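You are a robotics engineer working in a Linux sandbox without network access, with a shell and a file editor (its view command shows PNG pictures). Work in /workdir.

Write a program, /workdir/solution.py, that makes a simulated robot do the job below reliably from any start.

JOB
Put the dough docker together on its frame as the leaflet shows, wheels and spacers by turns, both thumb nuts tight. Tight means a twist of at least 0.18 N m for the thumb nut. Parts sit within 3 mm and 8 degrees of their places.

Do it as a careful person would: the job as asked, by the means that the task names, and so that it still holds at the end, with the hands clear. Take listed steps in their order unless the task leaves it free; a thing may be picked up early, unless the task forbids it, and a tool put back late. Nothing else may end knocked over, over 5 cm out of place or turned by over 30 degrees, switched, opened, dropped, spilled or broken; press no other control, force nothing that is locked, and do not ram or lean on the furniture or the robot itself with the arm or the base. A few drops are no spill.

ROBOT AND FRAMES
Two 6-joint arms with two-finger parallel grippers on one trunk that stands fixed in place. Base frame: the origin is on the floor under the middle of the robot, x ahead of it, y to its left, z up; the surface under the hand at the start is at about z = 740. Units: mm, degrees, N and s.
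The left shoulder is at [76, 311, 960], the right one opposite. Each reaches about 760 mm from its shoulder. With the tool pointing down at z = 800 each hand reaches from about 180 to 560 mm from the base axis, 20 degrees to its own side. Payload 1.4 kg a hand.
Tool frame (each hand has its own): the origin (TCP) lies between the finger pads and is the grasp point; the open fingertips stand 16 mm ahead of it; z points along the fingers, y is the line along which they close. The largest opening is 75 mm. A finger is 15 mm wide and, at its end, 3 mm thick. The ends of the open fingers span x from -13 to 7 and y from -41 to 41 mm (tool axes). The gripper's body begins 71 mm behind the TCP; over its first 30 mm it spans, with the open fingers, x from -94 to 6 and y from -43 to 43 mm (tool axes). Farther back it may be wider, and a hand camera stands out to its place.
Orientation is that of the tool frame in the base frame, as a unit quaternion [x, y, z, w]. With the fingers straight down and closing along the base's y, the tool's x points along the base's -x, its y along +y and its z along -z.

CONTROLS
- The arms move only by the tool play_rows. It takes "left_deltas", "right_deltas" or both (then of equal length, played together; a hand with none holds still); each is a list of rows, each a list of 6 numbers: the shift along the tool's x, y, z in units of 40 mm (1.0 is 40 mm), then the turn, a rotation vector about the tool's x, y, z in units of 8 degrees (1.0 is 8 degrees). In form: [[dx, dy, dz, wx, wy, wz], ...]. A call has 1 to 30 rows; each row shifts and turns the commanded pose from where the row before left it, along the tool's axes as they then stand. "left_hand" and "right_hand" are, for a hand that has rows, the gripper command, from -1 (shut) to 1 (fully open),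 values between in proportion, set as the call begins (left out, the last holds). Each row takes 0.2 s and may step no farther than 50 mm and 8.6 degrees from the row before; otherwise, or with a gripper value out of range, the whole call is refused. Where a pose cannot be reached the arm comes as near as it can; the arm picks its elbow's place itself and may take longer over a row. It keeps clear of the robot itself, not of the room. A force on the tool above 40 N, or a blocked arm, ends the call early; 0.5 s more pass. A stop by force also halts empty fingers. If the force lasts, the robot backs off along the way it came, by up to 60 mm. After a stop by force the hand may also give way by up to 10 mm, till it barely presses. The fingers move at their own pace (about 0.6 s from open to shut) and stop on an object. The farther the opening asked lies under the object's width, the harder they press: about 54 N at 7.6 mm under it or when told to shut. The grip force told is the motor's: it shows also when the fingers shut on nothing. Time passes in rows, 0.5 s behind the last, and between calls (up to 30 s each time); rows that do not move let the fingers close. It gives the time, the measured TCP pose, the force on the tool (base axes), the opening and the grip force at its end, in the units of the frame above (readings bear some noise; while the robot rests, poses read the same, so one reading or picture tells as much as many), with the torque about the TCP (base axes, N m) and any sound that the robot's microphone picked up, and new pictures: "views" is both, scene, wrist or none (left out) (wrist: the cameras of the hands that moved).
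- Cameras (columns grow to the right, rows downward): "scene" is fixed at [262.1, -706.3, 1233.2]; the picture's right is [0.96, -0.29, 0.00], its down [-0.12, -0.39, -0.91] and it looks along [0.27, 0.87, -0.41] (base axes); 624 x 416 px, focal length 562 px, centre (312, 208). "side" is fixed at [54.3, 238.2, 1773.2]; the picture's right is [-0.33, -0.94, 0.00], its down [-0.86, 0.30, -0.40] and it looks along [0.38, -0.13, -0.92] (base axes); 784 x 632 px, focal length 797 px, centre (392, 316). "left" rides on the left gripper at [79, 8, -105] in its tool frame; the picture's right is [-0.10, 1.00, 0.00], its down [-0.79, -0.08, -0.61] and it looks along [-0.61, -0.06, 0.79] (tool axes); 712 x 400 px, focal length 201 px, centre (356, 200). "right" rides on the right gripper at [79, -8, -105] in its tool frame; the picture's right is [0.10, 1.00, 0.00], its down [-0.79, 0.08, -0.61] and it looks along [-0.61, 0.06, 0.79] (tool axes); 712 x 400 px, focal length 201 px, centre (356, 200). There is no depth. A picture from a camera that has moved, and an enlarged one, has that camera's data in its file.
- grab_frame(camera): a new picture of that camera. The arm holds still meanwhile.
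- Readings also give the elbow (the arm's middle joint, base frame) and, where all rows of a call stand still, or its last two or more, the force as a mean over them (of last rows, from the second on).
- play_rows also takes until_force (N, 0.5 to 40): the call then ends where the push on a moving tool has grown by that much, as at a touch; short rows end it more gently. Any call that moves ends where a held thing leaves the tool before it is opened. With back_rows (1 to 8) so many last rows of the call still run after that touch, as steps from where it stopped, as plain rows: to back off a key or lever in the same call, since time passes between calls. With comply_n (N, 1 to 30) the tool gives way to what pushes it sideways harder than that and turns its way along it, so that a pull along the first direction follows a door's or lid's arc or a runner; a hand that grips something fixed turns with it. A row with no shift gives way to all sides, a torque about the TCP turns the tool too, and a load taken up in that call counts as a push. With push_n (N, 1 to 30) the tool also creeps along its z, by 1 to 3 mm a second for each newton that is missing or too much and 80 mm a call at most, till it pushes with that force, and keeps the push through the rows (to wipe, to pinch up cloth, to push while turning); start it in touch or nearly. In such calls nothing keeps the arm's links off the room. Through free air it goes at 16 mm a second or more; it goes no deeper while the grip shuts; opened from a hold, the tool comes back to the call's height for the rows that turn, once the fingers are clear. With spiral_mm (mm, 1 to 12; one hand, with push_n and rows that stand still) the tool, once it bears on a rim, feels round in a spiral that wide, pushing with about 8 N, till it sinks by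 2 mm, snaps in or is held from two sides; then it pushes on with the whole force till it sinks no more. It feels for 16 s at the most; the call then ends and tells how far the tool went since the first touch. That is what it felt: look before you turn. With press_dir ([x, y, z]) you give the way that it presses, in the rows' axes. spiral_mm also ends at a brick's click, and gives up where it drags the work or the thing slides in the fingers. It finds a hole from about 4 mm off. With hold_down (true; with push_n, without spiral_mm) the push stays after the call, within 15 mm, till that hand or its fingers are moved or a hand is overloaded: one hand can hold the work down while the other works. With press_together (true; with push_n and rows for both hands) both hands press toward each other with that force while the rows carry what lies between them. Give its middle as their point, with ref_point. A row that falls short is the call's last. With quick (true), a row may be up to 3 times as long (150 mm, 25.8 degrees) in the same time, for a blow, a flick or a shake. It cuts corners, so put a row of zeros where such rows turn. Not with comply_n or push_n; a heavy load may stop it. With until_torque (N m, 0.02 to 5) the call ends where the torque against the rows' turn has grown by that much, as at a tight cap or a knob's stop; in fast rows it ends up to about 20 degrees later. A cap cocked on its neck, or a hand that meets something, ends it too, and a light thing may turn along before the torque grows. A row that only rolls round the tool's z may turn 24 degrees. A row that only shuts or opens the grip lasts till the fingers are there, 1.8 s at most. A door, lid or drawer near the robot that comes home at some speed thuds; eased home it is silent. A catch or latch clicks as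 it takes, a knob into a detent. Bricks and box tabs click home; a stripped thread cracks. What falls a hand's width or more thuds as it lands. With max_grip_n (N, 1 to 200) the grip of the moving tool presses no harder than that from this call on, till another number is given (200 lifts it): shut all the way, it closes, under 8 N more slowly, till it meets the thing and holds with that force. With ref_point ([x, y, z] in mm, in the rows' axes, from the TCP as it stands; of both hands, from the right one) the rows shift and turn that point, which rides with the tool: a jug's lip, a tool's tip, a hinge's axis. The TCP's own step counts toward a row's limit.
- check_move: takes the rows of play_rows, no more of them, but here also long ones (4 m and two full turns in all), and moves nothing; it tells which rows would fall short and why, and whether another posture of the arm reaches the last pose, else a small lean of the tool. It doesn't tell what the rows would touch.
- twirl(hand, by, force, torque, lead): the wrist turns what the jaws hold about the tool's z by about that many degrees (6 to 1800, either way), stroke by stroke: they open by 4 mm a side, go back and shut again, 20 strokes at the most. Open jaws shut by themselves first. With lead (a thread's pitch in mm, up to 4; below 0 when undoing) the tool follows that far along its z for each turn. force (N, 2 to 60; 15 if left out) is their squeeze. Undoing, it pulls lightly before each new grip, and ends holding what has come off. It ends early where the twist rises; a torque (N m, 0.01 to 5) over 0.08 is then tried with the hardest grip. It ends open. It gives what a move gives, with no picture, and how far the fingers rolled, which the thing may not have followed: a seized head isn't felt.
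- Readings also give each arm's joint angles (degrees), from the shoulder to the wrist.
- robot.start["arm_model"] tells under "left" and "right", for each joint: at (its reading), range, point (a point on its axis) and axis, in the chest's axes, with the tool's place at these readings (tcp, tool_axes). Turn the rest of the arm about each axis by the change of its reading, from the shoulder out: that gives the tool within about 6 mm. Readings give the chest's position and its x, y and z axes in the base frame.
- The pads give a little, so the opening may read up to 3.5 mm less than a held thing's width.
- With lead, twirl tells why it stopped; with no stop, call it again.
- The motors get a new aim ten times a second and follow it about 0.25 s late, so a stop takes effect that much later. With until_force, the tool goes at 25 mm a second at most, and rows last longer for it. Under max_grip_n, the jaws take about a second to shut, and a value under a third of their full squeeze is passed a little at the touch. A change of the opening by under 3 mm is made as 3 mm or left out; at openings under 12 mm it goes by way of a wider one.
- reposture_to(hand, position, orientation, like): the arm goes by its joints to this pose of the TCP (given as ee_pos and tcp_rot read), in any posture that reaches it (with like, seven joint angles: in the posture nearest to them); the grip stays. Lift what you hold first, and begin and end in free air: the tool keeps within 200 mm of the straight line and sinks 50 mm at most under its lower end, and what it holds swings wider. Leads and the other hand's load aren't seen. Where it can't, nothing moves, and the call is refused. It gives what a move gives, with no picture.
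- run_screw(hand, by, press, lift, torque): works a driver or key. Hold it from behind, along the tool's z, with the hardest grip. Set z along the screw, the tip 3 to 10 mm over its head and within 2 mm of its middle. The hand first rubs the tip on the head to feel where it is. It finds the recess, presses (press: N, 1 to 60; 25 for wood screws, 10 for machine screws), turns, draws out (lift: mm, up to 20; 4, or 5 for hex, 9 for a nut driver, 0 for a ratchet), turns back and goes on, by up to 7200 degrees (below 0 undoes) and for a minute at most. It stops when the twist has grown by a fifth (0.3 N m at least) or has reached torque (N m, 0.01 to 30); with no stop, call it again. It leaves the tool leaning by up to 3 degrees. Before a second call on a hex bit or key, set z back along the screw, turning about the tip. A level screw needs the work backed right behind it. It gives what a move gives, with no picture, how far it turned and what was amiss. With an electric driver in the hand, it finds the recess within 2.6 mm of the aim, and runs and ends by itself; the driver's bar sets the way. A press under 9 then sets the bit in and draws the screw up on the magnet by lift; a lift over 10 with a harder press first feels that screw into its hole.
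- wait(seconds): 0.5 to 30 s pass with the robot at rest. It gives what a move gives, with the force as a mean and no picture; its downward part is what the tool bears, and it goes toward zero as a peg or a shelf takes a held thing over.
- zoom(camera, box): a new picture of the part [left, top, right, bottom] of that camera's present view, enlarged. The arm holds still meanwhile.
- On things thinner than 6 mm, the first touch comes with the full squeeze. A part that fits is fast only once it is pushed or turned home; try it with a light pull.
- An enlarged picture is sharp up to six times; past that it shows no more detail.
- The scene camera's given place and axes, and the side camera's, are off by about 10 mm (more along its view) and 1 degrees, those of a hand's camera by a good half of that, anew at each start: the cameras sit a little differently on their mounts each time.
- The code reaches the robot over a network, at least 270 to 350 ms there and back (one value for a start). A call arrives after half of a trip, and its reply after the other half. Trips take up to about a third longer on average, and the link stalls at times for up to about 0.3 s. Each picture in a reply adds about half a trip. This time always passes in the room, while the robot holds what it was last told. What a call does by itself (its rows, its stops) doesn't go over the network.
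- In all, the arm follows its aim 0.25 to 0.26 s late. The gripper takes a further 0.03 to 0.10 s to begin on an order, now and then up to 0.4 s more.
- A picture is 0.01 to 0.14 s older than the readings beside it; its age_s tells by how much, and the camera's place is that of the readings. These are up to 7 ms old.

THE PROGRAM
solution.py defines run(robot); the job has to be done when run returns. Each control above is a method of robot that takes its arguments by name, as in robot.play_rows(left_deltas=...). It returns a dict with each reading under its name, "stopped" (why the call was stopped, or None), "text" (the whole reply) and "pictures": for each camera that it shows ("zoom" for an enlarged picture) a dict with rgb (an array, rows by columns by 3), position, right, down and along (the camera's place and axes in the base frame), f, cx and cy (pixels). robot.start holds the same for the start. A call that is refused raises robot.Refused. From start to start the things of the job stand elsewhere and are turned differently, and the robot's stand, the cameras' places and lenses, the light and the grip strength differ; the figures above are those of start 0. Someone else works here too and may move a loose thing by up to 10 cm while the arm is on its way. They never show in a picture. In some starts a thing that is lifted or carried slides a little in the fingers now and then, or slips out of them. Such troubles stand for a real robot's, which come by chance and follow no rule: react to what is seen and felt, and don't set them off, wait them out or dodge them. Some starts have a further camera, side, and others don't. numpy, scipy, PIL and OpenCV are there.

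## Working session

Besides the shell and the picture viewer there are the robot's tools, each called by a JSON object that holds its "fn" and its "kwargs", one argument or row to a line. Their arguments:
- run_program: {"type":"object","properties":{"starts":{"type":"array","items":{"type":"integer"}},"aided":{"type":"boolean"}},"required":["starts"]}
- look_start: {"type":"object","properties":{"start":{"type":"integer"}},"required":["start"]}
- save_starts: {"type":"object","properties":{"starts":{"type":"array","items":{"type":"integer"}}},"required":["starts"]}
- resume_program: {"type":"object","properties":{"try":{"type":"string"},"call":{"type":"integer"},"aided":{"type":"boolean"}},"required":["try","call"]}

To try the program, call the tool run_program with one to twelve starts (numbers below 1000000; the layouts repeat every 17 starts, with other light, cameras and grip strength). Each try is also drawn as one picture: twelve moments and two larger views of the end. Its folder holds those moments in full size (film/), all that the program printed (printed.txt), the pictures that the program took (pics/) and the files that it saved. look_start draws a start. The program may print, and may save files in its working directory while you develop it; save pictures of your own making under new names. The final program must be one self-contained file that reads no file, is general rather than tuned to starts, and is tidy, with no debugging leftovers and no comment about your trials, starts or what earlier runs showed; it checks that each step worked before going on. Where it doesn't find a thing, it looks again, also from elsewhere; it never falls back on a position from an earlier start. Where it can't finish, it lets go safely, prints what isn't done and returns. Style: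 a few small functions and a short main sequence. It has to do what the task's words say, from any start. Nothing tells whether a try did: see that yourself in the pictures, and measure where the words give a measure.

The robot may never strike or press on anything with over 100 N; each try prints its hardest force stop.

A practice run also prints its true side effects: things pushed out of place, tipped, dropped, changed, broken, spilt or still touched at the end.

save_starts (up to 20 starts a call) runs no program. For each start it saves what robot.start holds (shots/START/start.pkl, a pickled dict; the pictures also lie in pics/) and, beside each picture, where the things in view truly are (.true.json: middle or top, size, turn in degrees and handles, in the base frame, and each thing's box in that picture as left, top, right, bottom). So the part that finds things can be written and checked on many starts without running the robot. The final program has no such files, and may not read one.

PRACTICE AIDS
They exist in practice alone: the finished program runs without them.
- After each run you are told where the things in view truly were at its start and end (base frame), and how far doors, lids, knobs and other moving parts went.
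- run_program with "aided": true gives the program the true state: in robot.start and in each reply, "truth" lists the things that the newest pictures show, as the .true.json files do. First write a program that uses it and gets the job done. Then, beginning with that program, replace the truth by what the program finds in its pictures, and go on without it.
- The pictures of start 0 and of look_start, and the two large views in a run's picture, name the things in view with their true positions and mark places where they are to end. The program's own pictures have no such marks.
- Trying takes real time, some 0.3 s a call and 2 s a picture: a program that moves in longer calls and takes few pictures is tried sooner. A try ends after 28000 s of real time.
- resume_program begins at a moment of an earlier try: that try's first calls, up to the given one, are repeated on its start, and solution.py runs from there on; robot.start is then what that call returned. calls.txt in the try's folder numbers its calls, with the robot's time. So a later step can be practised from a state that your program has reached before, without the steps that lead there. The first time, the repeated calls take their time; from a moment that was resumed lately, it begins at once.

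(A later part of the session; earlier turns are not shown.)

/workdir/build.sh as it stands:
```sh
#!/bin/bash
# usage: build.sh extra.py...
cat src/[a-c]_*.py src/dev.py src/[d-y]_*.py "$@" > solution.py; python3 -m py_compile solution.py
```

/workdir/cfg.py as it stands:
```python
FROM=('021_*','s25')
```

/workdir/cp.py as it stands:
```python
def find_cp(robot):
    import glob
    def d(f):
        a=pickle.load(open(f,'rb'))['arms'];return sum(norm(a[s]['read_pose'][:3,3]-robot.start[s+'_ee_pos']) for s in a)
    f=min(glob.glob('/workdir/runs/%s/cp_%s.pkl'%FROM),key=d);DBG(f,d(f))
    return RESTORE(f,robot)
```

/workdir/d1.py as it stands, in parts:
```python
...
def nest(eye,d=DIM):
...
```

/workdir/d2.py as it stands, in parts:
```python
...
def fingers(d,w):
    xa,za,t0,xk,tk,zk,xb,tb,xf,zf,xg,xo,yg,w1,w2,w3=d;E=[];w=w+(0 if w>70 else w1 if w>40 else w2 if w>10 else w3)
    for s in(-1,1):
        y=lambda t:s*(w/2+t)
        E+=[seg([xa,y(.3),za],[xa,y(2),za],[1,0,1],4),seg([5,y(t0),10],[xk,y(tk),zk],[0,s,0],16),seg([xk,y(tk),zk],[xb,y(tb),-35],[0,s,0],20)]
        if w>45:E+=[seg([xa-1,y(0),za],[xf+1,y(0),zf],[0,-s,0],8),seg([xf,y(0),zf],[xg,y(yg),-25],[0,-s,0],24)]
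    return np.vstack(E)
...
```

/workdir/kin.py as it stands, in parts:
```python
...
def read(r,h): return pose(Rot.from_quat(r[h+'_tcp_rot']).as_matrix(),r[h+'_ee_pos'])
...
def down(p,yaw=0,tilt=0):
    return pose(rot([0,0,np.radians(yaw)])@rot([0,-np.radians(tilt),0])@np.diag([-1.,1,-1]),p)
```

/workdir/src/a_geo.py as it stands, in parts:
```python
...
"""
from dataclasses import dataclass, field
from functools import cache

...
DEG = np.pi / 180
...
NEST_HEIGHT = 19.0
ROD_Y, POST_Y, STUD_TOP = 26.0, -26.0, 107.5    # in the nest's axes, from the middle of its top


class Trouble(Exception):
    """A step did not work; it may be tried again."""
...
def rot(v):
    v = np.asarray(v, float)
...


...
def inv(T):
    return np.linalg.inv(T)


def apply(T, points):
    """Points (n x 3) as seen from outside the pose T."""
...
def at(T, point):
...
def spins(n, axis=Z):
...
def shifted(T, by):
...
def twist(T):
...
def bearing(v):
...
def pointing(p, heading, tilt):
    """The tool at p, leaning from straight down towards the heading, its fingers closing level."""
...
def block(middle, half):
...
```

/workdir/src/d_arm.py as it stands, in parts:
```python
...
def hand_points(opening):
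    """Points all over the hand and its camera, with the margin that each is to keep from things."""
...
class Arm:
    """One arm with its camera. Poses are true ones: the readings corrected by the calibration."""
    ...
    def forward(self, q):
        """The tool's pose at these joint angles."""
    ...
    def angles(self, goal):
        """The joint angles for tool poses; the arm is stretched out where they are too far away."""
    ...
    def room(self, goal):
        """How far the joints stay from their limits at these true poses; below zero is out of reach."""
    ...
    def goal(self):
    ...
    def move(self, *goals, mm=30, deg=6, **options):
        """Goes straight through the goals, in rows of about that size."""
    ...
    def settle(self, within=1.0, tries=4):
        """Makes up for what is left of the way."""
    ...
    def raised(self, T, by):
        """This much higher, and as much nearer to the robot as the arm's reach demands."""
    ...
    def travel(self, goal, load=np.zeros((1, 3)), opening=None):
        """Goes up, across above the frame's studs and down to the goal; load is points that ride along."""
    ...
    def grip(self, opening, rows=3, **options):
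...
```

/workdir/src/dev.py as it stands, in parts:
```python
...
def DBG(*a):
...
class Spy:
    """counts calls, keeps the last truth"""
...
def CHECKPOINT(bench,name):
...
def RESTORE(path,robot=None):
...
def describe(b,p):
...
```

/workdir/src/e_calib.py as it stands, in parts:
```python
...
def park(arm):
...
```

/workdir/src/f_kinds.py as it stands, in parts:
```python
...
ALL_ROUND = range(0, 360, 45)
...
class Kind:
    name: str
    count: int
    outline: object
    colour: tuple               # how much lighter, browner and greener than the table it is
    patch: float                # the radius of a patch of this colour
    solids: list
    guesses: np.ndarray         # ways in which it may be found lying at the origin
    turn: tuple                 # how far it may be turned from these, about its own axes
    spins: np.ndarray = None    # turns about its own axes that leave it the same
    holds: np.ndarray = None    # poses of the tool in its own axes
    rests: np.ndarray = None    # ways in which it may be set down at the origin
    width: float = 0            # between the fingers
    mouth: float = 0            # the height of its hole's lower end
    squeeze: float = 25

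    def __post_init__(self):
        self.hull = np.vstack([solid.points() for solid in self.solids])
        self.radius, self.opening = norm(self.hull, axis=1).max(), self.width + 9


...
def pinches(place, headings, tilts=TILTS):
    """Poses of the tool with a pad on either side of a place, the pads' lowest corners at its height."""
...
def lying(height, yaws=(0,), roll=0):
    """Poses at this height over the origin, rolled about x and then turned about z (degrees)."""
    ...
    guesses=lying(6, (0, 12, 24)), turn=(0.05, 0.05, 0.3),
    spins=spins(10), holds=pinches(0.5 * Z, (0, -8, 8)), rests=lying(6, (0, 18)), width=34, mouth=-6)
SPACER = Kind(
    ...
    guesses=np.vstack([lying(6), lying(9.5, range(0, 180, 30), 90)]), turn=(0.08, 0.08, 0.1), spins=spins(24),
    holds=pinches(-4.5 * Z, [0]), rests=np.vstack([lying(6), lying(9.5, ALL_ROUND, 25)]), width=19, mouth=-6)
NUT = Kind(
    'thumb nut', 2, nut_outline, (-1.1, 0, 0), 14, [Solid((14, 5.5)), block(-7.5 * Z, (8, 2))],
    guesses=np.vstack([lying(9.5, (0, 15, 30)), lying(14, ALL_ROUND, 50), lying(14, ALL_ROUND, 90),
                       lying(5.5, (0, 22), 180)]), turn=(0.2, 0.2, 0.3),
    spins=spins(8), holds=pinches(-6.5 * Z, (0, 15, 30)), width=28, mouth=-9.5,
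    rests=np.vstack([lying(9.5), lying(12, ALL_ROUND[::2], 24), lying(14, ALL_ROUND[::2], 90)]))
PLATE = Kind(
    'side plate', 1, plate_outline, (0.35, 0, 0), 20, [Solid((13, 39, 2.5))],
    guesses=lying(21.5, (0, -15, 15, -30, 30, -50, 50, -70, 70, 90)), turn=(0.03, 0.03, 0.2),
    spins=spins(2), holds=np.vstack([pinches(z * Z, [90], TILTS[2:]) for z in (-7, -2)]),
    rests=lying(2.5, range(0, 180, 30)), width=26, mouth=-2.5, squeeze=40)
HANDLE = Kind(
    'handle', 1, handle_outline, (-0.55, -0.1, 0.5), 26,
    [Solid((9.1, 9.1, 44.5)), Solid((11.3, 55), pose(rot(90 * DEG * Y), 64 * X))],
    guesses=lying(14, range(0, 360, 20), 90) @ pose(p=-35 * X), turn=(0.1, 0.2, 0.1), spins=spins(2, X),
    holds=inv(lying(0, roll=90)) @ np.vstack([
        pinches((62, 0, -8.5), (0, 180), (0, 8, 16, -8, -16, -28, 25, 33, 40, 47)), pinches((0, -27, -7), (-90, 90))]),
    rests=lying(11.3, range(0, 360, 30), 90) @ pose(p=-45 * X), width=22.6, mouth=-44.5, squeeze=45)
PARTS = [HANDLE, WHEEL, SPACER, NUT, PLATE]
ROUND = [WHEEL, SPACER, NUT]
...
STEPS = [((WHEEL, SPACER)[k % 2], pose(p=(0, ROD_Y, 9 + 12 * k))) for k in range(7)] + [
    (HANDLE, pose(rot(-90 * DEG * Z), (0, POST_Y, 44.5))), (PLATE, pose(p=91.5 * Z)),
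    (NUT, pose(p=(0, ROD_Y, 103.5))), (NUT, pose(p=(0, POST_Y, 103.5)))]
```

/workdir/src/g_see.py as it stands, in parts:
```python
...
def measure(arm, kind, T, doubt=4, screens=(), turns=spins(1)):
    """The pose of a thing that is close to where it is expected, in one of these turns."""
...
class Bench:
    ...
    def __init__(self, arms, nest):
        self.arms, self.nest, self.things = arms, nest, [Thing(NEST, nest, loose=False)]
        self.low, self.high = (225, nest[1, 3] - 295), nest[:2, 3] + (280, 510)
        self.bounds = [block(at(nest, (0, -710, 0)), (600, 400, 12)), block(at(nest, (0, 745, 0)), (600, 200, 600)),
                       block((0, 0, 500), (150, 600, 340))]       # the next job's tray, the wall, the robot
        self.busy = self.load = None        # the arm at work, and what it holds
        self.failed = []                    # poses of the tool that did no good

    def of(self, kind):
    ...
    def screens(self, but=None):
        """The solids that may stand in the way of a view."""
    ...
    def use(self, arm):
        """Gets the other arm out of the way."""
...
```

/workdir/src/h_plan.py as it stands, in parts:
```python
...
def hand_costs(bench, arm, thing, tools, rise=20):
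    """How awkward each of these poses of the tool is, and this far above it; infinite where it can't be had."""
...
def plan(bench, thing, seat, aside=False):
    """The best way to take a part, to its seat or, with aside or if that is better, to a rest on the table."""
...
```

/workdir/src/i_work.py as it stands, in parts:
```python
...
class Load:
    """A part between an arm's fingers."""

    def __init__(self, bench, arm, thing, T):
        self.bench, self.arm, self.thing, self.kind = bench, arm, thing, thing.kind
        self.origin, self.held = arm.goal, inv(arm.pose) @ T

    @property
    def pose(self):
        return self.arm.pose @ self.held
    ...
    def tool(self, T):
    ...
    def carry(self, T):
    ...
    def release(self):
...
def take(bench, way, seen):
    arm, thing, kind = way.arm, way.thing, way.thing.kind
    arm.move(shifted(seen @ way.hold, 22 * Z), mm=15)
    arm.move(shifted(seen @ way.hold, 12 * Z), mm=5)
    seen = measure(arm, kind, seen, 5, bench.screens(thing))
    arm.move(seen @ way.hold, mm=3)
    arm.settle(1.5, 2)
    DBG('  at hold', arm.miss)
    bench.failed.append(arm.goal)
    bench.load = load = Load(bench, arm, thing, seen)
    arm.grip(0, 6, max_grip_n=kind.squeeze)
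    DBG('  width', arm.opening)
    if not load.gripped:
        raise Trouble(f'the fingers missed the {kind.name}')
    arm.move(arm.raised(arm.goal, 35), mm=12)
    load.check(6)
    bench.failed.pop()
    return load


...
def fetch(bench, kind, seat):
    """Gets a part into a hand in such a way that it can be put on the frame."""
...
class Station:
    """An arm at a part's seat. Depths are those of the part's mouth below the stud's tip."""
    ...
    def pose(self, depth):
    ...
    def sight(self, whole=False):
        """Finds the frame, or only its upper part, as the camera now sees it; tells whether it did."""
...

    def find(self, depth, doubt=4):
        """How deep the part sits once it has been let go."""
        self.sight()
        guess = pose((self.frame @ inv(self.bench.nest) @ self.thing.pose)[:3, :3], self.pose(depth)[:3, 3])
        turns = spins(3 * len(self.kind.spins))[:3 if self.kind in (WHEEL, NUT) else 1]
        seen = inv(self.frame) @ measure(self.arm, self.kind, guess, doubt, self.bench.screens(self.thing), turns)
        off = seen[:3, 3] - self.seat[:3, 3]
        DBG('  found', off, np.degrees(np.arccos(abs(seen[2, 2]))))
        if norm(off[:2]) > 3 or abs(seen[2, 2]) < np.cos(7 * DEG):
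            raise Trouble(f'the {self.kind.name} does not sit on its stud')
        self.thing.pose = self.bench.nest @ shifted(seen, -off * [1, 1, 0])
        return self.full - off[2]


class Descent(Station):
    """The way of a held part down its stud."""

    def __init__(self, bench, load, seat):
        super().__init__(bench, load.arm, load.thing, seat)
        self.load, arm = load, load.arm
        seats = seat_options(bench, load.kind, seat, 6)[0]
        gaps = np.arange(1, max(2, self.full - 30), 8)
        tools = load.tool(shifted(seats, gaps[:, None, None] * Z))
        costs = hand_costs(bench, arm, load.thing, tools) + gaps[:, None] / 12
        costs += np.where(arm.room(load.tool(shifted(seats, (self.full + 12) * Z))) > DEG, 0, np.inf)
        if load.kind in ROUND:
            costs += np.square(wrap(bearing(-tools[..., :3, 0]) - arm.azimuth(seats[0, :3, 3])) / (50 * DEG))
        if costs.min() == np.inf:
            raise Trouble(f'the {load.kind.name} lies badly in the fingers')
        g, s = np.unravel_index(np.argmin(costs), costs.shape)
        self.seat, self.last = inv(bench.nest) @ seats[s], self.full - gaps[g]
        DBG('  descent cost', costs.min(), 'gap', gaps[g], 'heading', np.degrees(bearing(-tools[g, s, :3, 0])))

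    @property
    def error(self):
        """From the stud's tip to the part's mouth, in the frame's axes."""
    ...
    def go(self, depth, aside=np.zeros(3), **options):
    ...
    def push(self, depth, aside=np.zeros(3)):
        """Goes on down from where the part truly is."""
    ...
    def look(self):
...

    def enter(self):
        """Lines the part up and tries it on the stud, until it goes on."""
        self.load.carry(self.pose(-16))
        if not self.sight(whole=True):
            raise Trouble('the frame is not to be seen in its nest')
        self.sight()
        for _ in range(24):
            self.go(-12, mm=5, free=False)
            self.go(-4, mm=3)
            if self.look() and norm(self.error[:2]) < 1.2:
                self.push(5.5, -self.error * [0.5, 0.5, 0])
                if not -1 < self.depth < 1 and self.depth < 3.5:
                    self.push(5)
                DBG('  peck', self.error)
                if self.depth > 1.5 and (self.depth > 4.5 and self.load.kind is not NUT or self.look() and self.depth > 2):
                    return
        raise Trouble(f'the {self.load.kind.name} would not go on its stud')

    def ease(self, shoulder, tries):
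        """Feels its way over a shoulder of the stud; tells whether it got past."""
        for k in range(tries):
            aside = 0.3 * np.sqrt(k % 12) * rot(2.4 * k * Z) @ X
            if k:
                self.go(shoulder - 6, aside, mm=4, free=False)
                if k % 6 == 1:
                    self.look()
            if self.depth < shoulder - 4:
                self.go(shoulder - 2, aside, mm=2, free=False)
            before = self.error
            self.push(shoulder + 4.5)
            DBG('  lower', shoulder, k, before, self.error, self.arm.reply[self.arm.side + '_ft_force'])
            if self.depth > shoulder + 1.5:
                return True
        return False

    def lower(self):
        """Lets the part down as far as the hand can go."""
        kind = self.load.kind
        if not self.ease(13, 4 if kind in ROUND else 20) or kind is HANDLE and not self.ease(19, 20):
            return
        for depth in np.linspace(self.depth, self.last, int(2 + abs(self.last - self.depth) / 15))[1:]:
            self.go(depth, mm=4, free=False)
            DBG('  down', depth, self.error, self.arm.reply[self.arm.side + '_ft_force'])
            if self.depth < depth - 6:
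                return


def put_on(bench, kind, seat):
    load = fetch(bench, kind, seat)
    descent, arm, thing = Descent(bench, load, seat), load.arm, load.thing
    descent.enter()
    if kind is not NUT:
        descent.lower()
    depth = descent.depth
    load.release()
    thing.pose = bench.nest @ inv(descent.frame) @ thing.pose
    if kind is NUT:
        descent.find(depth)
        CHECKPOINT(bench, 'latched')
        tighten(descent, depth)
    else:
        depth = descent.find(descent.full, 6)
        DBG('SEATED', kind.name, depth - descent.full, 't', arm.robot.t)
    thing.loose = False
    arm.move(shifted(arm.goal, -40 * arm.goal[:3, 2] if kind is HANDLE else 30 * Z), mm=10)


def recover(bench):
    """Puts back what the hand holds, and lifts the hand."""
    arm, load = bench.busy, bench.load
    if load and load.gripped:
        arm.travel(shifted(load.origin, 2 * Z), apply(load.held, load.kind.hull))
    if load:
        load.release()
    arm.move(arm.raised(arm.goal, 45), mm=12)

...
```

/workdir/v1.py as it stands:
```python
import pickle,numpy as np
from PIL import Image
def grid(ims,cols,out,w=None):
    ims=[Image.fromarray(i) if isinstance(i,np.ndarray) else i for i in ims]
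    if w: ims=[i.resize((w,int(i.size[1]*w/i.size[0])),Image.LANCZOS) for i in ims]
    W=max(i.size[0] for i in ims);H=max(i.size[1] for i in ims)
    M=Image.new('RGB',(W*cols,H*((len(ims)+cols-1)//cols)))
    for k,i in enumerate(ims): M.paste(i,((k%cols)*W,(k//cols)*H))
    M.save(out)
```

```bash
cd /workdir; cat t10.py; cat > t24.py <<'E'
from t10 import *
b=RESTORE('runs/019_start14/cp_step6.pkl')
th=b.of(HANDLE)[0];p=plan(b,th,STEPS[7][1]);print(describe(b,p))
arm=p.arm;G=th.pose@p.spin@p.hold
load=Load(b,arm,th,th.pose);load.held=inv(p.hold)
arm.target=arm.angles(arm.raised(G,35))-arm.offsets
rests=p.rest@HANDLE.spins;c=hand_costs(b,arm,th,load.tool(shifted(rests,4*Z)));print(c)
def play(path,**k):
    for T in path:print(T[:3,3],np.degrees(arm.angles(T)-arm.offsets),np.degrees(arm.room(T)))
arm.play=play
print(np.degrees(arm.limits))
arm.travel(load.tool(shifted(rests[np.argmin(c)],25*Z)),apply(load.held,HANDLE.hull))
E
./build.sh; python3 t24.py
```

```text
from solution import *
from v1 import grid
import json,glob
def true_things(s):
    seen={}
    for f in sorted(glob.glob(f'/workdir/shots/{s}/pics/*.true.json')):
        for t in json.load(open(f))['things']: seen[(t['name'],tuple(t.get('centre',t.get('top',[]))))]=t
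    return list(seen.values())
if __name__=='__main__':
  for s in (0,1,9,13):
    st=pickle.load(open(f'runs/007_start{s}/state.pkl','rb'));tt=true_things(s);nest=st['nest'];ims=[]
    for e in [e for e in pickle.load(open(f'runs/007_start{s}/log.pkl','rb')) if e['kind']=='survey']:
        p=revive(e['pic'])
        for b in hand_blocks(75):p.hide(apply(inv(st['arms'][e['side']]['mount']),b))
        ims.append((p.rgb*(.6+.4*p.free[...,None])+40*(1-p.free[...,None])).astype(np.uint8)[::-1,::-1])
        if len(ims) not in(1,2,3,5,7):continue
        out=[]
        for k in [NEST,BOARD]+PARTS:
            P,sc=patches(p,k,(230,nest[1,3]-290),(nest[0,3]+250,nest[1,3]+500))
            c=np.array([t['centre'] for t in tt if k.name in t['name']]).reshape(-1,3)
            out.append(k.name[:3]+' '+' '.join(('%d'%(x*100))+('*' if len(c) and norm((c-q)[:,:2],axis=1).min()<max(22,k.radius*.6) else '') for q,x in list(zip(P,sc))[:7]))
        print(s,len(ims),' | '.join(out))
    if s==13:grid(ims[:2],2,'a.png')
ha@445,64 r c6.1 t34 h-49 ->340,38 y-90 T89
[0.54  inf]
[[-148.  -88.   23.  -88.    2. -118.]
 [ 173.  118.  175.   88.  178.  118.]]
[413.32  66.45 815.21] [ 50.38  46.58  79.03  33.15 119.48  50.54] 54.85111096595576
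[413.32  66.45 835.21] [ 50.38  44.91  77.19  36.65 119.48  50.54] 51.34844366821048
[413.28  66.41 860.92] [ 50.38  43.15  74.2   41.41 119.48  50.54] 46.58623300175459
[413.25  66.38 886.64] [ 50.38  41.87  70.45  46.47 119.48  50.55] 41.53499144592382
[413.22  66.34 912.35] [ 50.38  41.15  65.79  51.85 119.48  50.56] 36.14616904066714
[377.56  62.89 914.25] [ 53.91  34.4   76.69  48.18 121.18  52.75] 39.823139686275546
[359.77  58.26 913.88] [ 55.62  30.89  82.43  46.14 122.    53.78] 41.86348538373627
[341.99  53.64 913.52] [ 57.44  27.65  87.56  44.52 122.88  54.94] 43.47909709875926
[324.71  46.25 911.77] [ 59.14  24.17  93.25  42.5  123.7   55.96] 45.50006148308214
[307.43  38.85 910.02] [ 60.97  20.9   98.43  40.88 124.57  57.14] 47.12050786816417
[307.45  38.88 878.27] [ 60.97  23.16 102.86  34.18 124.57  57.13] 53.4257506492908
[307.47  38.91 846.52] [ 60.97  26.15 106.42  27.62 124.57  57.12] 53.42580367372909
[307.49  38.94 814.77] [ 60.97  29.82 109.11  21.24 124.57  57.12] 53.42585796501323
[307.51  38.97 783.02] [ 60.97  34.13 110.95  15.08 124.57  57.11] 53.425913523354936
```

```bash
cd /workdir; cat > exp15.py <<'E'
def run(robot):
    robot=Spy(robot)
    arms=[Arm(robot,h) for h in('left','right')]
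    for a in arms:park(a)
    a=arms[1]
    Q=np.array([[50.38,41.15,65.79,51.85,119.48,50.56],[55.62,30.89,82.43,46.14,122,53.78],[60.97,20.9,98.43,40.88,124.57,57.14],[60.97,26.15,106.42,27.62,124.57,57.12],[60.97,34.13,110.95,15.08,124.57,57.11]])*DEG
    P=a.forward(Q)
    a.travel(shifted(P[0],30*Z))
    def check(goals):
        A=np.array([a.aim]+list(goals));r=robot.check_move(right_deltas=np.round(twist(inv(A[:-1])@A[1:])/np.repeat([40,8*DEG],3),5).tolist());return r['text']
    DBG(check(P))
    for z in(780,900):
      for y in(-100,0,40,100):
        out=[]
        for x in(330,300,270,240,210):
            T=P[2].copy();T[:3,3]=x,y,z
            t=check([T]);out.append(t[:260])
        DBG(z,y,*['\n   '+o for o in out])
E
./build.sh exp15.py
```

```text
(no output)
```

{"fn": "run_program", "kwargs": {
  "starts": [14],
  "aided": true
}}

```text
start 14: the program ran to its end; ended at 25 s after 44 calls; force stops 0; side effects: none; picture: runs/023_start14/film.png
truly, at the start (base frame, mm): spiked wheel middle [472.0, -190.0, 746.0], turned 58.0 degrees; spacer ring middle [424.0, 12.0, 746.0], turned 45.0 degrees; spiked wheel middle [621.0, -124.0, 746.0], turned 121.0 degrees; spacer ring middle [342.0, 114.0, 746.0], turned -157.0 degrees; spiked wheel middle [418.0, -282.0, 746.0], turned -90.0 degrees; spacer ring middle [593.0, -210.0, 746.0], turned -81.0 degrees; spiked wheel middle [589.0, -289.0, 746.0], turned 159.0 degrees; docker handle middle [447.0, -1.0, 751.0], turned -95.0 degrees; side plate middle [524.0, 290.0, 761.0], turned -93.0 degrees; thumb nut middle [323.0, 274.0, 747.0], turned 120.0 degrees; thumb nut middle [572.0, 253.0, 757.0], turned 55.0 degrees; mozzarella slice middle [457.0, -462.0, 754.0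], turned 30.0 degrees; mozzarella slice middle [460.0, -398.0, 754.0], turned -30.0 degrees; dough docker frame middle [507.0, -60.0, 810.0], turned -90.0 degrees; mushroom cap middle [523.0, -462.0, 756.0], turned 67.0 degrees; parts board middle [571.0, 237.0, 762.0], turned -93.0 degrees
truly, at the end (base frame, mm): spiked wheel middle [472.0, -190.0, 746.0], turned 58.0 degrees; spacer ring middle [424.0, 12.0, 746.0], turned 45.0 degrees; spiked wheel middle [621.0, -124.0, 746.0], turned 121.0 degrees; spacer ring middle [342.0, 114.0, 746.0], turned -157.0 degrees; spiked wheel middle [418.0, -282.0, 746.0], turned -90.0 degrees; spacer ring middle [593.0, -210.0, 746.0], turned -81.0 degrees; spiked wheel middle [589.0, -289.0, 746.0], turned 159.0 degrees; docker handle middle [447.0, -1.0, 751.0], turned -95.0 degrees; side plate middle [524.0, 290.0, 761.0], turned -93.0 degrees; thumb nut middle [323.0, 274.0, 747.0], turned 120.0 degrees; thumb nut middle [572.0, 253.0, 757.0], turned 55.0 degrees; dough docker frame middle [507.0, -60.0, 810.0], turned -90.0 degrees; parts board middle [571.0, 237.0, 762.0], turned -93.0 degrees; leaflet middle [812.0, -11.0, 873.0], turned -94.0 degrees
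```

```bash
cd /workdir; cut -c1-280 runs/023_start14/log.txt | head -70
```

```text
right hand would fall short: row 5 (row 5: the arm would meet the robot's body; short by 45.0 mm and 0.0 degrees; no clear posture reaches the last pose from here; it does with the tool turned by [-8.0, 11.0, -7.0] degrees about the base axes)
780 -100 
   every row is in reach 
   right hand would fall short: row 1 (row 1: the arm would meet the robot's body; short by 43.0 mm and 1.0 degrees; no clear posture reaches the last pose from here; it does with the tool turned by [-16.0, 22.0, -14.0] degrees about the base axes) 
   right hand would fall short: row 1 (row 1: the arm would meet the robot's body; short by 82.0 mm and 2.0 degrees; no clear posture reaches the last pose from here; it does with the tool turned by [1.0, 30.0, 0.0] degrees about the base axes) 
   right hand would fall short: row 1 (row 1: the arm would meet the robot's body; short by 93.0 mm and 2.0 degrees; no clear posture reaches the last pose from here; it does with the tool turned by [1.0, 30.0, 0.0] degrees about the base axes) 
   right hand would fall short: row 1 (row 1: the arm would meet the robot's body; short by 101.0 mm and 1.0 degrees; no clear posture reaches the last pose from here; it does with the tool turned by [1.0, 30.0, 0.0] degrees about the base axes)
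780 0 
   every row is in reach 
   right hand would fall short: row 1 (row 1: the arm would meet the robot's body; short by 36.0 mm and 1.0 degrees; no clear posture reaches the last pose from here; it does with the tool turned by [-16.0, 22.0, -14.0] degrees about the base axes) 
   right hand would fall short: row 1 (row 1: the arm would meet the robot's body; short by 68.0 mm and 1.0 degrees; no clear posture reaches the last pose from here; it does with the tool turned by [1.0, 30.0, 0.0] degrees about the base axes) 
   right hand would fall short: row 1 (row 1: the arm would meet the robot's body; short by 80.0 mm and 2.0 degrees; no clear posture reaches the last pose from here; it does with the tool turned by [1.0, 30.0, 0.0] degrees about the base axes) 
   right hand would fall short: row 1 (row 1: the arm would meet the robot's body; short by 89.0 mm and 2.0 degrees; no clear posture reaches the last pose from here; it does with the tool turned by [1.0, 30.0, 0.0] degrees about the base axes)
780 40 
   every row is in reach 
   right hand would fall short: row 1 (row 1: the arm would meet the robot's body; short by 35.0 mm and 1.0 degrees; no clear posture reaches the last pose from here; it does with the tool turned by [-16.0, 22.0, -14.0] degrees about the base axes) 
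   right hand would fall short: row 1 (row 1: the arm would meet the robot's body; short by 66.0 mm and 1.0 degrees; no clear posture reaches the last pose from here; it does with the tool turned by [1.0, 30.0, 0.0] degrees about the base axes) 
   right hand would fall short: row 1 (row 1: the arm would meet the robot's body; short by 78.0 mm and 2.0 degrees; no clear posture reaches the last pose from here; it does with the tool turned by [1.0, 30.0, 0.0] degrees about the base axes) 
   right hand would fall short: row 1 (row 1: the arm would meet the robot's body; short by 87.0 mm and 2.0 degrees; no clear posture reaches the last pose from here; it does with the tool turned by [1.0, 30.0, 0.0] degrees about the base axes)
780 100 
   every row is in reach 
   right hand would fall short: row 1 (row 1: the arm would meet the robot's body; short by 35.0 mm and 1.0 degrees; no clear posture reaches the last pose from here; it does with the tool turned by [-16.0, 22.0, -14.0] degrees about the base axes) 
   right hand would fall short: row 1 (row 1: the arm would meet the robot's body; short by 67.0 mm and 1.0 degrees; no clear posture reaches the last pose from here; it does with the tool turned by [1.0, 30.0, 0.0] degrees about the base axes) 
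   right hand would fall short: row 1 (row 1: the arm would meet the robot's body; short by 79.0 mm and 2.0 degrees; no clear posture reaches the last pose from here; it does with the tool turned by [1.0, 30.0, 0.0] degrees about the base axes) 
   right hand would fall short: row 1 (row 1: the arm would meet the robot's body; short by 88.0 mm and 2.0 degrees; no clear posture reaches the last pose from here; it does with the tool turned by [1.0, 30.0, 0.0] degrees about the base axes)
900 -100 
   every row is in reach 
   every row is in reach 
   every row is in reach 
   every row is in reach 
   every row is in reach
900 0 
   every row is in reach 
   every row is in reach 
   every row is in reach 
   every row is in reach 
   every row is in reach
900 40 
   every row is in reach 
   every row is in reach 
   every row is in reach 
   every row is in reach 
   every row is in reach
900 100 
   every row is in reach 
   every row is in reach 
   every row is in reach 
   every row is in reach 
   every row is in reach
```

```bash
cd /workdir; cat > exp15.py <<'E'
def run(robot):
    robot=Spy(robot)
    arms=[Arm(robot,h) for h in('left','right')]
    for a in arms:park(a)
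    a=arms[1]
    def check(goals):
        A=np.array([a.aim]+list(goals));r=robot.r.check_move(right_deltas=np.round(twist(inv(A[:-1])@A[1:])/np.repeat([40,8*DEG],3),5).tolist());return r['text']
    pts=hand_points(75)[0]
    for y,h,t,z in [(0,0,0,760),(0,0,0,820),(0,0,-25,760),(0,0,34,760),(0,0,34,800),(0,0,34,840),(0,0,34,870),(0,0,50,760),(0,90,34,760),(0,45,34,760),(-200,0,34,760),(-311,0,34,760),(-420,0,34,760)]:
        lo,hi=130,400;why=''
        for _ in range(7):
            x=(lo+hi)/2;r=check([pointing([x,y,z],h*DEG,t*DEG)])
            if 'every row' in r:hi=x
            else:lo=x;why=r[43:90]
        P=apply(pointing([hi,y,z],h*DEG,t*DEG),pts)
        DBG(y,h,t,z,'x',hi,'minx below z',[(k,int(P[P[:,2]<k,0].min(initial=999))) for k in(800,820,840,860,880,900,950)],why)
E
./build.sh exp15.py
```

```text
(no output)
```

{"fn": "run_program", "kwargs": {
  "starts": [14],
  "aided": true
}}

```text
start 14: the program ran to its end; ended at 38 s after 93 calls; force stops 0; side effects: none; picture: runs/024_start14/film.png
truly, at the start (base frame, mm): spiked wheel middle [472.0, -190.0, 746.0], turned 58.0 degrees; spacer ring middle [424.0, 12.0, 746.0], turned 45.0 degrees; spiked wheel middle [621.0, -124.0, 746.0], turned 121.0 degrees; spacer ring middle [342.0, 114.0, 746.0], turned -157.0 degrees; spiked wheel middle [418.0, -282.0, 746.0], turned -90.0 degrees; spacer ring middle [593.0, -210.0, 746.0], turned -81.0 degrees; spiked wheel middle [589.0, -289.0, 746.0], turned 159.0 degrees; docker handle middle [447.0, -1.0, 751.0], turned -95.0 degrees; side plate middle [524.0, 290.0, 761.0], turned -93.0 degrees; thumb nut middle [323.0, 274.0, 747.0], turned 120.0 degrees; thumb nut middle [572.0, 253.0, 757.0], turned 55.0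 degrees; mozzarella slice middle [457.0, -462.0, 754.0], turned 30.0 degrees; mozzarella slice middle [460.0, -398.0, 754.0], turned -30.0 degrees; dough docker frame middle [507.0, -60.0, 810.0], turned -90.0 degrees; mushroom cap middle [523.0, -462.0, 756.0], turned 67.0 degrees; parts board middle [571.0, 237.0, 762.0], turned -93.0 degrees
truly, at the end (base frame, mm): spiked wheel middle [472.0, -190.0, 746.0], turned 58.0 degrees; spacer ring middle [424.0, 12.0, 746.0], turned 45.0 degrees; spiked wheel middle [621.0, -124.0, 746.0], turned 121.0 degrees; spacer ring middle [342.0, 114.0, 746.0], turned -157.0 degrees; spiked wheel middle [418.0, -282.0, 746.0], turned -90.0 degrees; spacer ring middle [593.0, -210.0, 746.0], turned -81.0 degrees; spiked wheel middle [589.0, -289.0, 746.0], turned 159.0 degrees; docker handle middle [447.0, -1.0, 751.0], turned -95.0 degrees; side plate middle [524.0, 290.0, 761.0], turned -93.0 degrees; thumb nut middle [323.0, 274.0, 747.0], turned 120.0 degrees; thumb nut middle [572.0, 253.0, 757.0], turned 55.0 degrees; mozzarella slice middle [460.0, -398.0, 754.0], turned -30.0 degrees; mozzarella slice middle [457.0, -462.0, 754.0], turned 30.0 degrees; black olive middle [526.0, -398.0, 757.0], turned 7.0 degrees; mushroom cap middle [523.0, -462.0, 756.0], turned 67.0 degrees; prep board middle [557.0, -430.0, 744.0], turned -90.0 degrees
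```

```bash
cd /workdir; cut -c1-280 runs/024_start14/log.txt | head -70
```

```text
0 0 0 760 x 172.19 minx below z [(800, 166), (820, 166), (840, 166), (860, 80), (880, 80), (900, 80), (950, 80)] the arm would meet the robot's body; short by 5
0 0 0 820 x 172.19 minx below z [(800, 999), (820, 166), (840, 166), (860, 166), (880, 166), (900, 166), (950, 80)] the arm would meet the robot's body; short by 4
0 0 -25 760 x 155.31 minx below z [(800, 147), (820, 147), (840, 147), (860, 147), (880, 118), (900, 110), (950, 110)] the arm would meet the robot's body; short by 5
0 0 34 760 x 321.95 minx below z [(800, 184), (820, 179), (840, 179), (860, 179), (880, 179), (900, 179), (950, 179)] the arm would meet the robot's body; short by 7
0 0 34 800 x 319.84 minx below z [(800, 313), (820, 301), (840, 182), (860, 177), (880, 177), (900, 177), (950, 177)] the arm would meet the robot's body; short by 2
0 0 34 840 x 184.84 minx below z [(800, 999), (820, 999), (840, 178), (860, 166), (880, 47), (900, 42), (950, 42)] the arm would meet the robot's body; short by 3
0 0 34 870 x 163.75 minx below z [(800, 999), (820, 999), (840, 999), (860, 169), (880, 151), (900, 36), (950, 21)] the arm would meet the robot's body; short by 6
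0 0 50 760 x 334.61 minx below z [(800, 185), (820, 185), (840, 185), (860, 185), (880, 185), (900, 185), (950, 163)] the arm would meet the robot's body; short by 1
0 90 34 760 x 229.14 minx below z [(800, 168), (820, 161), (840, 161), (860, 161), (880, 161), (900, 161), (950, 161)] the arm would meet the robot's body; short by 5
0 45 34 760 x 286.09 minx below z [(800, 174), (820, 170), (840, 170), (860, 170), (880, 170), (900, 170), (950, 170)] the arm would meet the robot's body; short by 8
-200 0 34 760 x 319.84 minx below z [(800, 182), (820, 177), (840, 177), (860, 177), (880, 177), (900, 177), (950, 177)] the arm would meet the robot's body; short by 5
-311 0 34 760 x 319.84 minx below z [(800, 182), (820, 177), (840, 177), (860, 177), (880, 177), (900, 177), (950, 177)] the arm would meet the robot's body; short by 4
-420 0 34 760 x 319.84 minx below z [(800, 182), (820, 177), (840, 177), (860, 177), (880, 177), (900, 177), (950, 177)] the arm would meet the robot's body; short by 4
```

```bash
cd /workdir; python3 - <<'E'
def sub(f,a,b):
    s=open(f).read();assert s.count(a)==1,(f,a,s.count(a));open(f,'w').write(s.replace(a,b))
sub('src/g_see.py','block((0, 0, 500), (150, 600, 340))]','block((0, 0, 500), (186, 700, 358))]')
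sub('src/a_geo.py','from dataclasses import dataclass, field\n','from contextlib import suppress\nfrom dataclasses import dataclass\n')
f='src/i_work.py'
s=open(f).read()
a=s.index('    def find(self, depth, doubt=4):');b=s.index('class Descent')
s=s[:a]+'''    def arrive(self):
        if not self.sight(whole=True):
            raise Trouble('the frame is not to be seen in its nest')
        self.sight()

    def find(self, depth, doubt=4):
        """How deep the part sits, once it has been let go at about this depth."""
        self.sight()
        turn = rot(bearing(self.thing.pose[:3, 0]) * Z) if self.kind in ROUND else (self.bench.nest @ self.seat)[:3, :3]
        guess = self.frame @ inv(self.bench.nest) @ pose(turn)
        guess[:3, 3] = self.pose(depth)[:3, 3]
        seen = measure(self.arm, self.kind, guess, doubt, self.bench.screens(self.thing), self.kind.play)
        seen = inv(self.frame) @ seen
        off = seen[:3, 3] - self.seat[:3, 3]
        DBG('  found', off, np.degrees(np.arccos(abs(seen[2, 2]))))
        if norm(off[:2]) > 4 or abs(self.full - off[2] - depth) > 3 or abs(seen[2, 2]) < np.cos(7 * DEG):
            raise Trouble(f'the {self.kind.name} does not sit on its stud')
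        self.thing.pose = self.bench.nest @ shifted(seen, -off * [1, 1, 0])
        return self.full - off[2]

    def sits(self, depth):
        with suppress(Trouble):
            return self.find(depth, 6) > 0
        return False


'''+s[b:]
a=s.index('    def enter(self):');b=s.index('    def ease(')
s=s[:a]+'''    def peck(self):
        """Tries the part on the stud's tip; tells whether it went on."""
        self.push(5.5, -self.error * [0.5, 0.5, 0])
        if abs(self.depth) > 1 and self.depth < 3.5:
            self.push(5)
        DBG('  peck', self.error)
        if self.depth > 1.5 and (self.depth < 4.5 or self.kind is NUT):
            with suppress(Trouble):
                self.look()
        return self.depth > 2

    def enter(self):
        """Lines the part up over the stud, again and again until it goes on."""
        self.load.carry(self.pose(-16))
        self.arrive()
        for _ in range(30):
            self.go(-12, mm=5, free=False)
            self.go(-4, mm=3)
            if self.look() and norm(self.error[:2]) < 1.2 and self.peck():
                return
        raise Trouble(f'the {self.kind.name} would not go on its stud')

'''+s[b:]
a=s.index('    def lower(self):')
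s=s[:a]+'''    def lower(self):
        """Lets the part down as far as the hand can go."""
        tries = 4 if self.kind in ROUND else 20
        if not all(self.ease(shoulder, tries) for shoulder in (13, 19)[:1 + (self.kind is HANDLE)]):
            return
        for depth in np.linspace(self.depth, self.last, int(2 + abs(self.last - self.depth) / 15))[1:]:
            self.go(depth, mm=4, free=False)
            DBG('  down', depth, self.error, self.arm.reply[self.arm.side + '_ft_force'])
            if self.depth < depth - 6:
                return

    def let_go(self):
        """Lowers and releases the part, anew if it stays caught on the way; tells whether it is seen at its goal."""
        bench, thing = self.bench, self.thing
        for _ in range(4):
            if self.kind is not NUT:
                with suppress(Trouble):
                    self.lower()
            held = self.depth
            self.load.release()
            thing.pose, thing.loose = bench.nest @ inv(self.frame) @ thing.pose, False
            if self.sits(self.goal):
                return True
            if self.kind is NUT or not self.sits(held):
                break
            DBG('  CAUGHT', held)
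            self.load = Load(bench, self.arm, thing, self.frame @ inv(bench.nest) @ thing.pose)
        return False

    def leave(self):
        """One finger is under the handle's grip, so there the hand draws back instead of rising."""
        self.arm.move(shifted(self.arm.goal, -40 * self.arm.goal[:3, 2] if self.kind is HANDLE else 30 * Z), mm=10)


def put_on(bench, kind, seat):
    """Puts a part of this kind in its seat, or a nut on its thread, and returns it."""
    descent = Descent(bench, fetch(bench, kind, seat), seat)
    descent.enter()
    seated = descent.let_go()
    descent.leave()
    if not seated and not descent.sits(descent.goal):
        bench.things.remove(descent.thing)
        raise Trouble(f'the {kind.name} is not to be seen in its place')
    DBG('SEATED', kind.name, 't', descent.arm.robot.t)
    return descent.thing


def recover(bench):
    """Puts back what the hand holds, forgets where a lost part was, and lifts the hand."""
    arm, load = bench.busy, bench.load
    if load and load.gripped and load.thing.loose:
        with suppress(Trouble):
            arm.travel(shifted(load.origin, 2 * Z), apply(load.held, load.kind.hull))
    if load:
        if not load.gripped and load.thing.loose:
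            bench.things.remove(load.thing)
        load.release()
    elif arm.opening < NUT.opening:
        arm.grip(NUT.opening)
    arm.move(arm.raised(arm.goal, 45), mm=12)


def persist(bench, step, *arguments):
    """Tries a step until it works, within reason."""
    for tries_left in reversed(range(7)):
        try:
            return step(bench, *arguments)
        except Trouble as trouble:
            DBG('TROUBLE', trouble)
            with suppress(Trouble):
                recover(bench)
            if not tries_left:
                raise
'''
s=s.replace('''        self.origin, self.held = arm.goal, inv(arm.pose) @ T
''','''        self.origin, self.held, bench.load = arm.goal, inv(arm.pose) @ T, self
        arm.grip(0, 6, max_grip_n=self.kind.squeeze)
''').replace('''    bench.load = load = Load(bench, arm, thing, seen)
    arm.grip(0, 6, max_grip_n=kind.squeeze)
''','''    load = Load(bench, arm, thing, seen)
''').replace('''    """A part between an arm's fingers."""''','''    """A part between an arm's fingers; making one shuts them on it."""''').replace('''        self.seat, self.last = inv(bench.nest) @ seats[s], self.full - gaps[g]
''','''        self.seat, self.last = inv(bench.nest) @ seats[s], self.full - gaps[g]
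        self.goal = THREAD if load.kind is NUT else self.full
''')
open(f,'w').write(s)
f='src/f_kinds.py'
sub(f,'''    width: float = 0 ''','''    play: np.ndarray = None     # ways in which it may have turned in its seat
    width: float = 0 ''')
sub(f,"rests=lying(6, (0, 18)), width=34, mouth=-6)","rests=lying(6, (0, 18)), play=spins(30)[:3],\n    width=34, mouth=-6)")
sub(f,"lying(9.5, ALL_ROUND, 25)]), width=19, mouth=-6)","lying(9.5, ALL_ROUND, 25)]), play=spins(1),\n    width=19, mouth=-6)")
sub(f,"(0, 15, 30)), width=28, mouth=-9.5,","(0, 15, 30)), play=spins(24)[:3], width=28, mouth=-9.5,")
sub(f,"rests=lying(2.5, range(0, 180, 30)), width=26","rests=lying(2.5, range(0, 180, 30)), play=spins(120, X)[[0, 1, -1]], width=26")
sub(f,"@ pose(p=-45 * X), width=22.6, mouth=-44.5, squeeze=45)","@ pose(p=-45 * X), play=spins(1),\n    width=22.6, mouth=-44.5, squeeze=45)")
sub(f,"(PLATE, pose(p=91.5 * Z))","(PLATE, pose(p=91 * Z))")
sub(f,"(NUT, pose(p=(0, ROD_Y, 103.5))), (NUT, pose(p=(0, POST_Y, 103.5)))]","(NUT, pose(p=(0, ROD_Y, 102.5))), (NUT, pose(p=(0, POST_Y, 102.5)))]")
sub('src/a_geo.py',"# in the nest's axes, from the middle of its top\n","# in the nest's axes, from the middle of its top\nTHREAD, PITCH = 5.0, 1.25       # how far below a stud's tip its thread takes a nut, and the thread's pitch\n")
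E
cat > src/j_nut.py <<'E'
# ---------------------------------------------------------------- tightening a nut

STROKE_STEP = 7         # degrees a row
TWIST = 0.25            # N m beyond the joints' friction


def sweep(bench, arm, thing, seat):
    """The longest clockwise stroke round a seated nut: poses of the tool in the nest's axes."""
    azimuth, best = (arm.azimuth(thing.place) - bearing(bench.nest[:3, 0])) / DEG, []
    for tilt in (38, 43, 47):
        tools = pinches(seat[:3, 3] - 4.5 * Z, azimuth + STROKE_STEP * np.arange(8, -9, -1), [tilt])
        runs, count = ndimage.label(hand_costs(bench, arm, thing, bench.nest @ tools, 10) < 2.5)
        best = max([best] + [tools[runs == k + 1] for k in range(count)], key=len)
    DBG('  sweep', arm.side, len(best))
    return best


def stroke(arm, path, rise):
    """Grips, turns along the path till the twist stops it, opens and goes back; returns the rows that it made."""
    stopped = not arm.play([path[0]] * 5 + list(shifted(path, -2 * Z)), free=False,
                           opening=0, max_grip_n=45, until_torque=TWIST)
    rows, held = np.argmin(norm(twist(inv(path) @ arm.pose)[:, 3:], axis=1)), arm.opening > NUT.width - 6
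    DBG('   turned', stopped, rows, arm.opening, arm.miss, arm.reply[arm.side + '_wrist_torque'], arm.reply[arm.side + '_ft_force'])
    if not held:
        raise Trouble('the fingers slipped off the thumb nut')
    arm.play([arm.goal] * 2 + list(shifted(path[rows::-1], -rise * rows * Z)), opening=NUT.opening + 2)
    return rows, stopped


def tighten(bench, thing, seat):
    """Screws a nut down. It is tight when it sits on the plate and the twist ends two strokes in a row."""
    sweeps = {arm: sweep(bench, arm, thing, seat) for arm in bench.arms}
    arm = max(sweeps, key=lambda arm: len(sweeps[arm]) + 3 * (arm is bench.busy))
    if len(sweeps[arm]) < 6:
        raise Trouble('there is no room to turn the thumb nut')
    station, rise, stops = Station(bench, arm, thing, seat), PITCH * STROKE_STEP / 360, 0
    depth = station.full - (thing.place - at(bench.nest, seat[:3, 3]))[2]

    def path(depth):
        return station.frame @ shifted(sweeps[arm], (station.full - depth) * Z)

    bench.use(arm)
    arm.travel(shifted(path(depth)[0], 25 * Z), opening=NUT.opening + 2)
    station.arrive()
    arm.move(path(depth)[0], mm=5)
    for count in range(700 // len(sweeps[arm])):
        if count % 5 == 0 or stops:
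            arm.settle(1.5, 1)
            depth = max(station.find(depth), THREAD)
            DBG('  stroke', count, 'depth', depth)
        if stops > 1 and depth > station.full - 2:
            DBG('TIGHT', 't', arm.robot.t)
            return arm.move(arm.raised(arm.goal, 35), mm=10)
        rows, stopped = stroke(arm, path(depth), rise)
        depth, stops = depth + rise * rows, (stops + 1) * stopped
    raise Trouble('the thumb nut would not go tight')


E
cat > exp14.py <<'E'
def run(robot):
    bench=find_cp(robot);arm=bench.busy;seat=STEPS[9][1]
    nut=min(bench.of(NUT),key=lambda t:norm(t.place-at(bench.nest,seat[:3,3])));nut.loose=False
    try:
        persist(bench,tighten,nut,seat)
        CHECKPOINT(bench,'step9')
        kind,seat=STEPS[10]
        nut=persist(bench,put_on,kind,seat)
        CHECKPOINT(bench,'latched2')
        persist(bench,tighten,nut,seat)
    except Trouble as t:print('gave up',t)
    for a in bench.arms:park(a)
E
./build.sh cfg.py cp.py exp14.py
```

```text
(no output)
```

{"fn": "resume_program", "kwargs": {
  "try": "021_start6",
  "call": 564,
  "aided": true
}}

```text
start 6: the program ran to its end; ended at 1025 s after 42 calls; force stops 0; side effects: docker frame tipped; picture: runs/025_start6/film.png
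truly, at the start (base frame, mm): spiked wheel middle [404.0, -139.0, 746.0], turned 17.0 degrees; spacer ring middle [569.0, -7.0, 746.0], turned -107.0 degrees; spiked wheel middle [636.0, -130.0, 746.0], turned -119.0 degrees; spacer ring middle [679.0, -55.0, 746.0], turned 174.0 degrees; spiked wheel middle [323.0, -268.0, 746.0], turned -116.0 degrees; spacer ring middle [416.0, -68.0, 746.0], turned -25.0 degrees; spiked wheel middle [522.0, -273.0, 746.0], turned 124.0 degrees; docker handle middle [510.0, 246.0, 761.0], turned 64.0 degrees; side plate middle [464.0, 263.0, 761.0], turned -90.0 degrees; thumb nut middle [432.0, 68.0, 747.0], turned 65.0 degrees; thumb nut middle [492.0, 168.0, 757.0], turned -96.0 degrees; dough docker frame middle [507.0, -60.0, 810.0], turned -90.0 degrees; mozzarella slice middle [460.0, -398.0, 754.0], turned -30.0 degrees; black olive middle [526.0, -398.0, 757.0], turned 7.0 degrees; mozzarella slice middle [457.0, -462.0, 754.0], turned 30.0 degrees; parts board middle [513.0, 213.0, 762.0], turned -90.0 degrees
truly, at the end (base frame, mm): spiked wheel middle [456.0, -28.0, 778.0], turned 134.0 degrees; spacer ring middle [421.0, -33.0, 771.0], turned -89.0 degrees; spiked wheel middle [409.0, -34.0, 769.0], turned -71.0 degrees; spacer ring middle [398.0, -36.0, 767.0], turned 77.0 degrees; spiked wheel middle [386.0, -37.0, 766.0], turned -92.0 degrees; spacer ring middle [445.0, -30.0, 775.0], turned -133.0 degrees; spiked wheel middle [433.0, -31.0, 773.0], turned 86.0 degrees; docker handle middle [435.0, -138.0, 758.0], turned -82.0 degrees; side plate middle [380.0, -63.0, 760.0], turned -85.0 degrees; thumb nut middle [367.0, -39.0, 762.0], turned 79.0 degrees; thumb nut middle [492.0, 168.0, 757.0], turned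 -96.0 degrees; mozzarella slice middle [460.0, -398.0, 754.0], turned -30.0 degrees; mozzarella slice middle [457.0, -462.0, 754.0], turned 30.0 degrees; black olive middle [526.0, -398.0, 757.0], turned 7.0 degrees; parts board middle [513.0, 213.0, 762.0], turned -90.0 degrees; mushroom cap middle [523.0, -462.0, 756.0], turned 67.0 degrees
gave up the frame is not to be seen in its nest
```

```bash
cd /workdir; grep -v "  sight\|  measure" runs/025_start6/log.txt | cut -c1-160
```

```text
/workdir/runs/021_start6/cp_s25.pkl 1.91
  sweep left 17
  sweep right 17
  found [-0.01  0.21 -0.52] 0.22
  stroke 0 depth 15.02
  STOPPED play_rows stopped in row 14 (right hand): the torque grew by the amount asked; the commanded pose is now the measured one
   turned True 6 25.90 [0. 0. 0.] [0.07, -0.02, -0.03] [0.0, -0.1, 0.6]
  found [-1.57  0.28 -0.63] 0.44
  stroke 1 depth 15.13
  STOPPED play_rows stopped in row 17 (right hand): the held thing left the tool; the commanded pose is now the measured one
   turned True 10 0.00 [0. 0. 0.] [0.0, 0.01, 0.0] [0.0, -0.2, -0.2]
TROUBLE the fingers slipped off the thumb nut
  sweep left 17
  sweep right 17
  found [-0.1   0.45 -0.69] 0.22
  stroke 0 depth 15.19
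  STOPPED play_rows stopped in row 22 (right hand): the held thing left the tool; the commanded pose is now the measured one
   turned True 16 0.00 [0. 0. 0.] [0.06, 0.01, 0.05] [2.8, 0.1, 0.2]
TROUBLE the fingers slipped off the thumb nut
  sweep left 17
  sweep right 17
TROUBLE the frame is not to be seen in its nest
  sweep left 17
  sweep right 17
TROUBLE the frame is not to be seen in its nest
  sweep left 17
  sweep right 17
TROUBLE the frame is not to be seen in its nest
  sweep left 17
  sweep right 17
TROUBLE the frame is not to be seen in its nest
  sweep left 17
  sweep right 17
TROUBLE the frame is not to be seen in its nest
```

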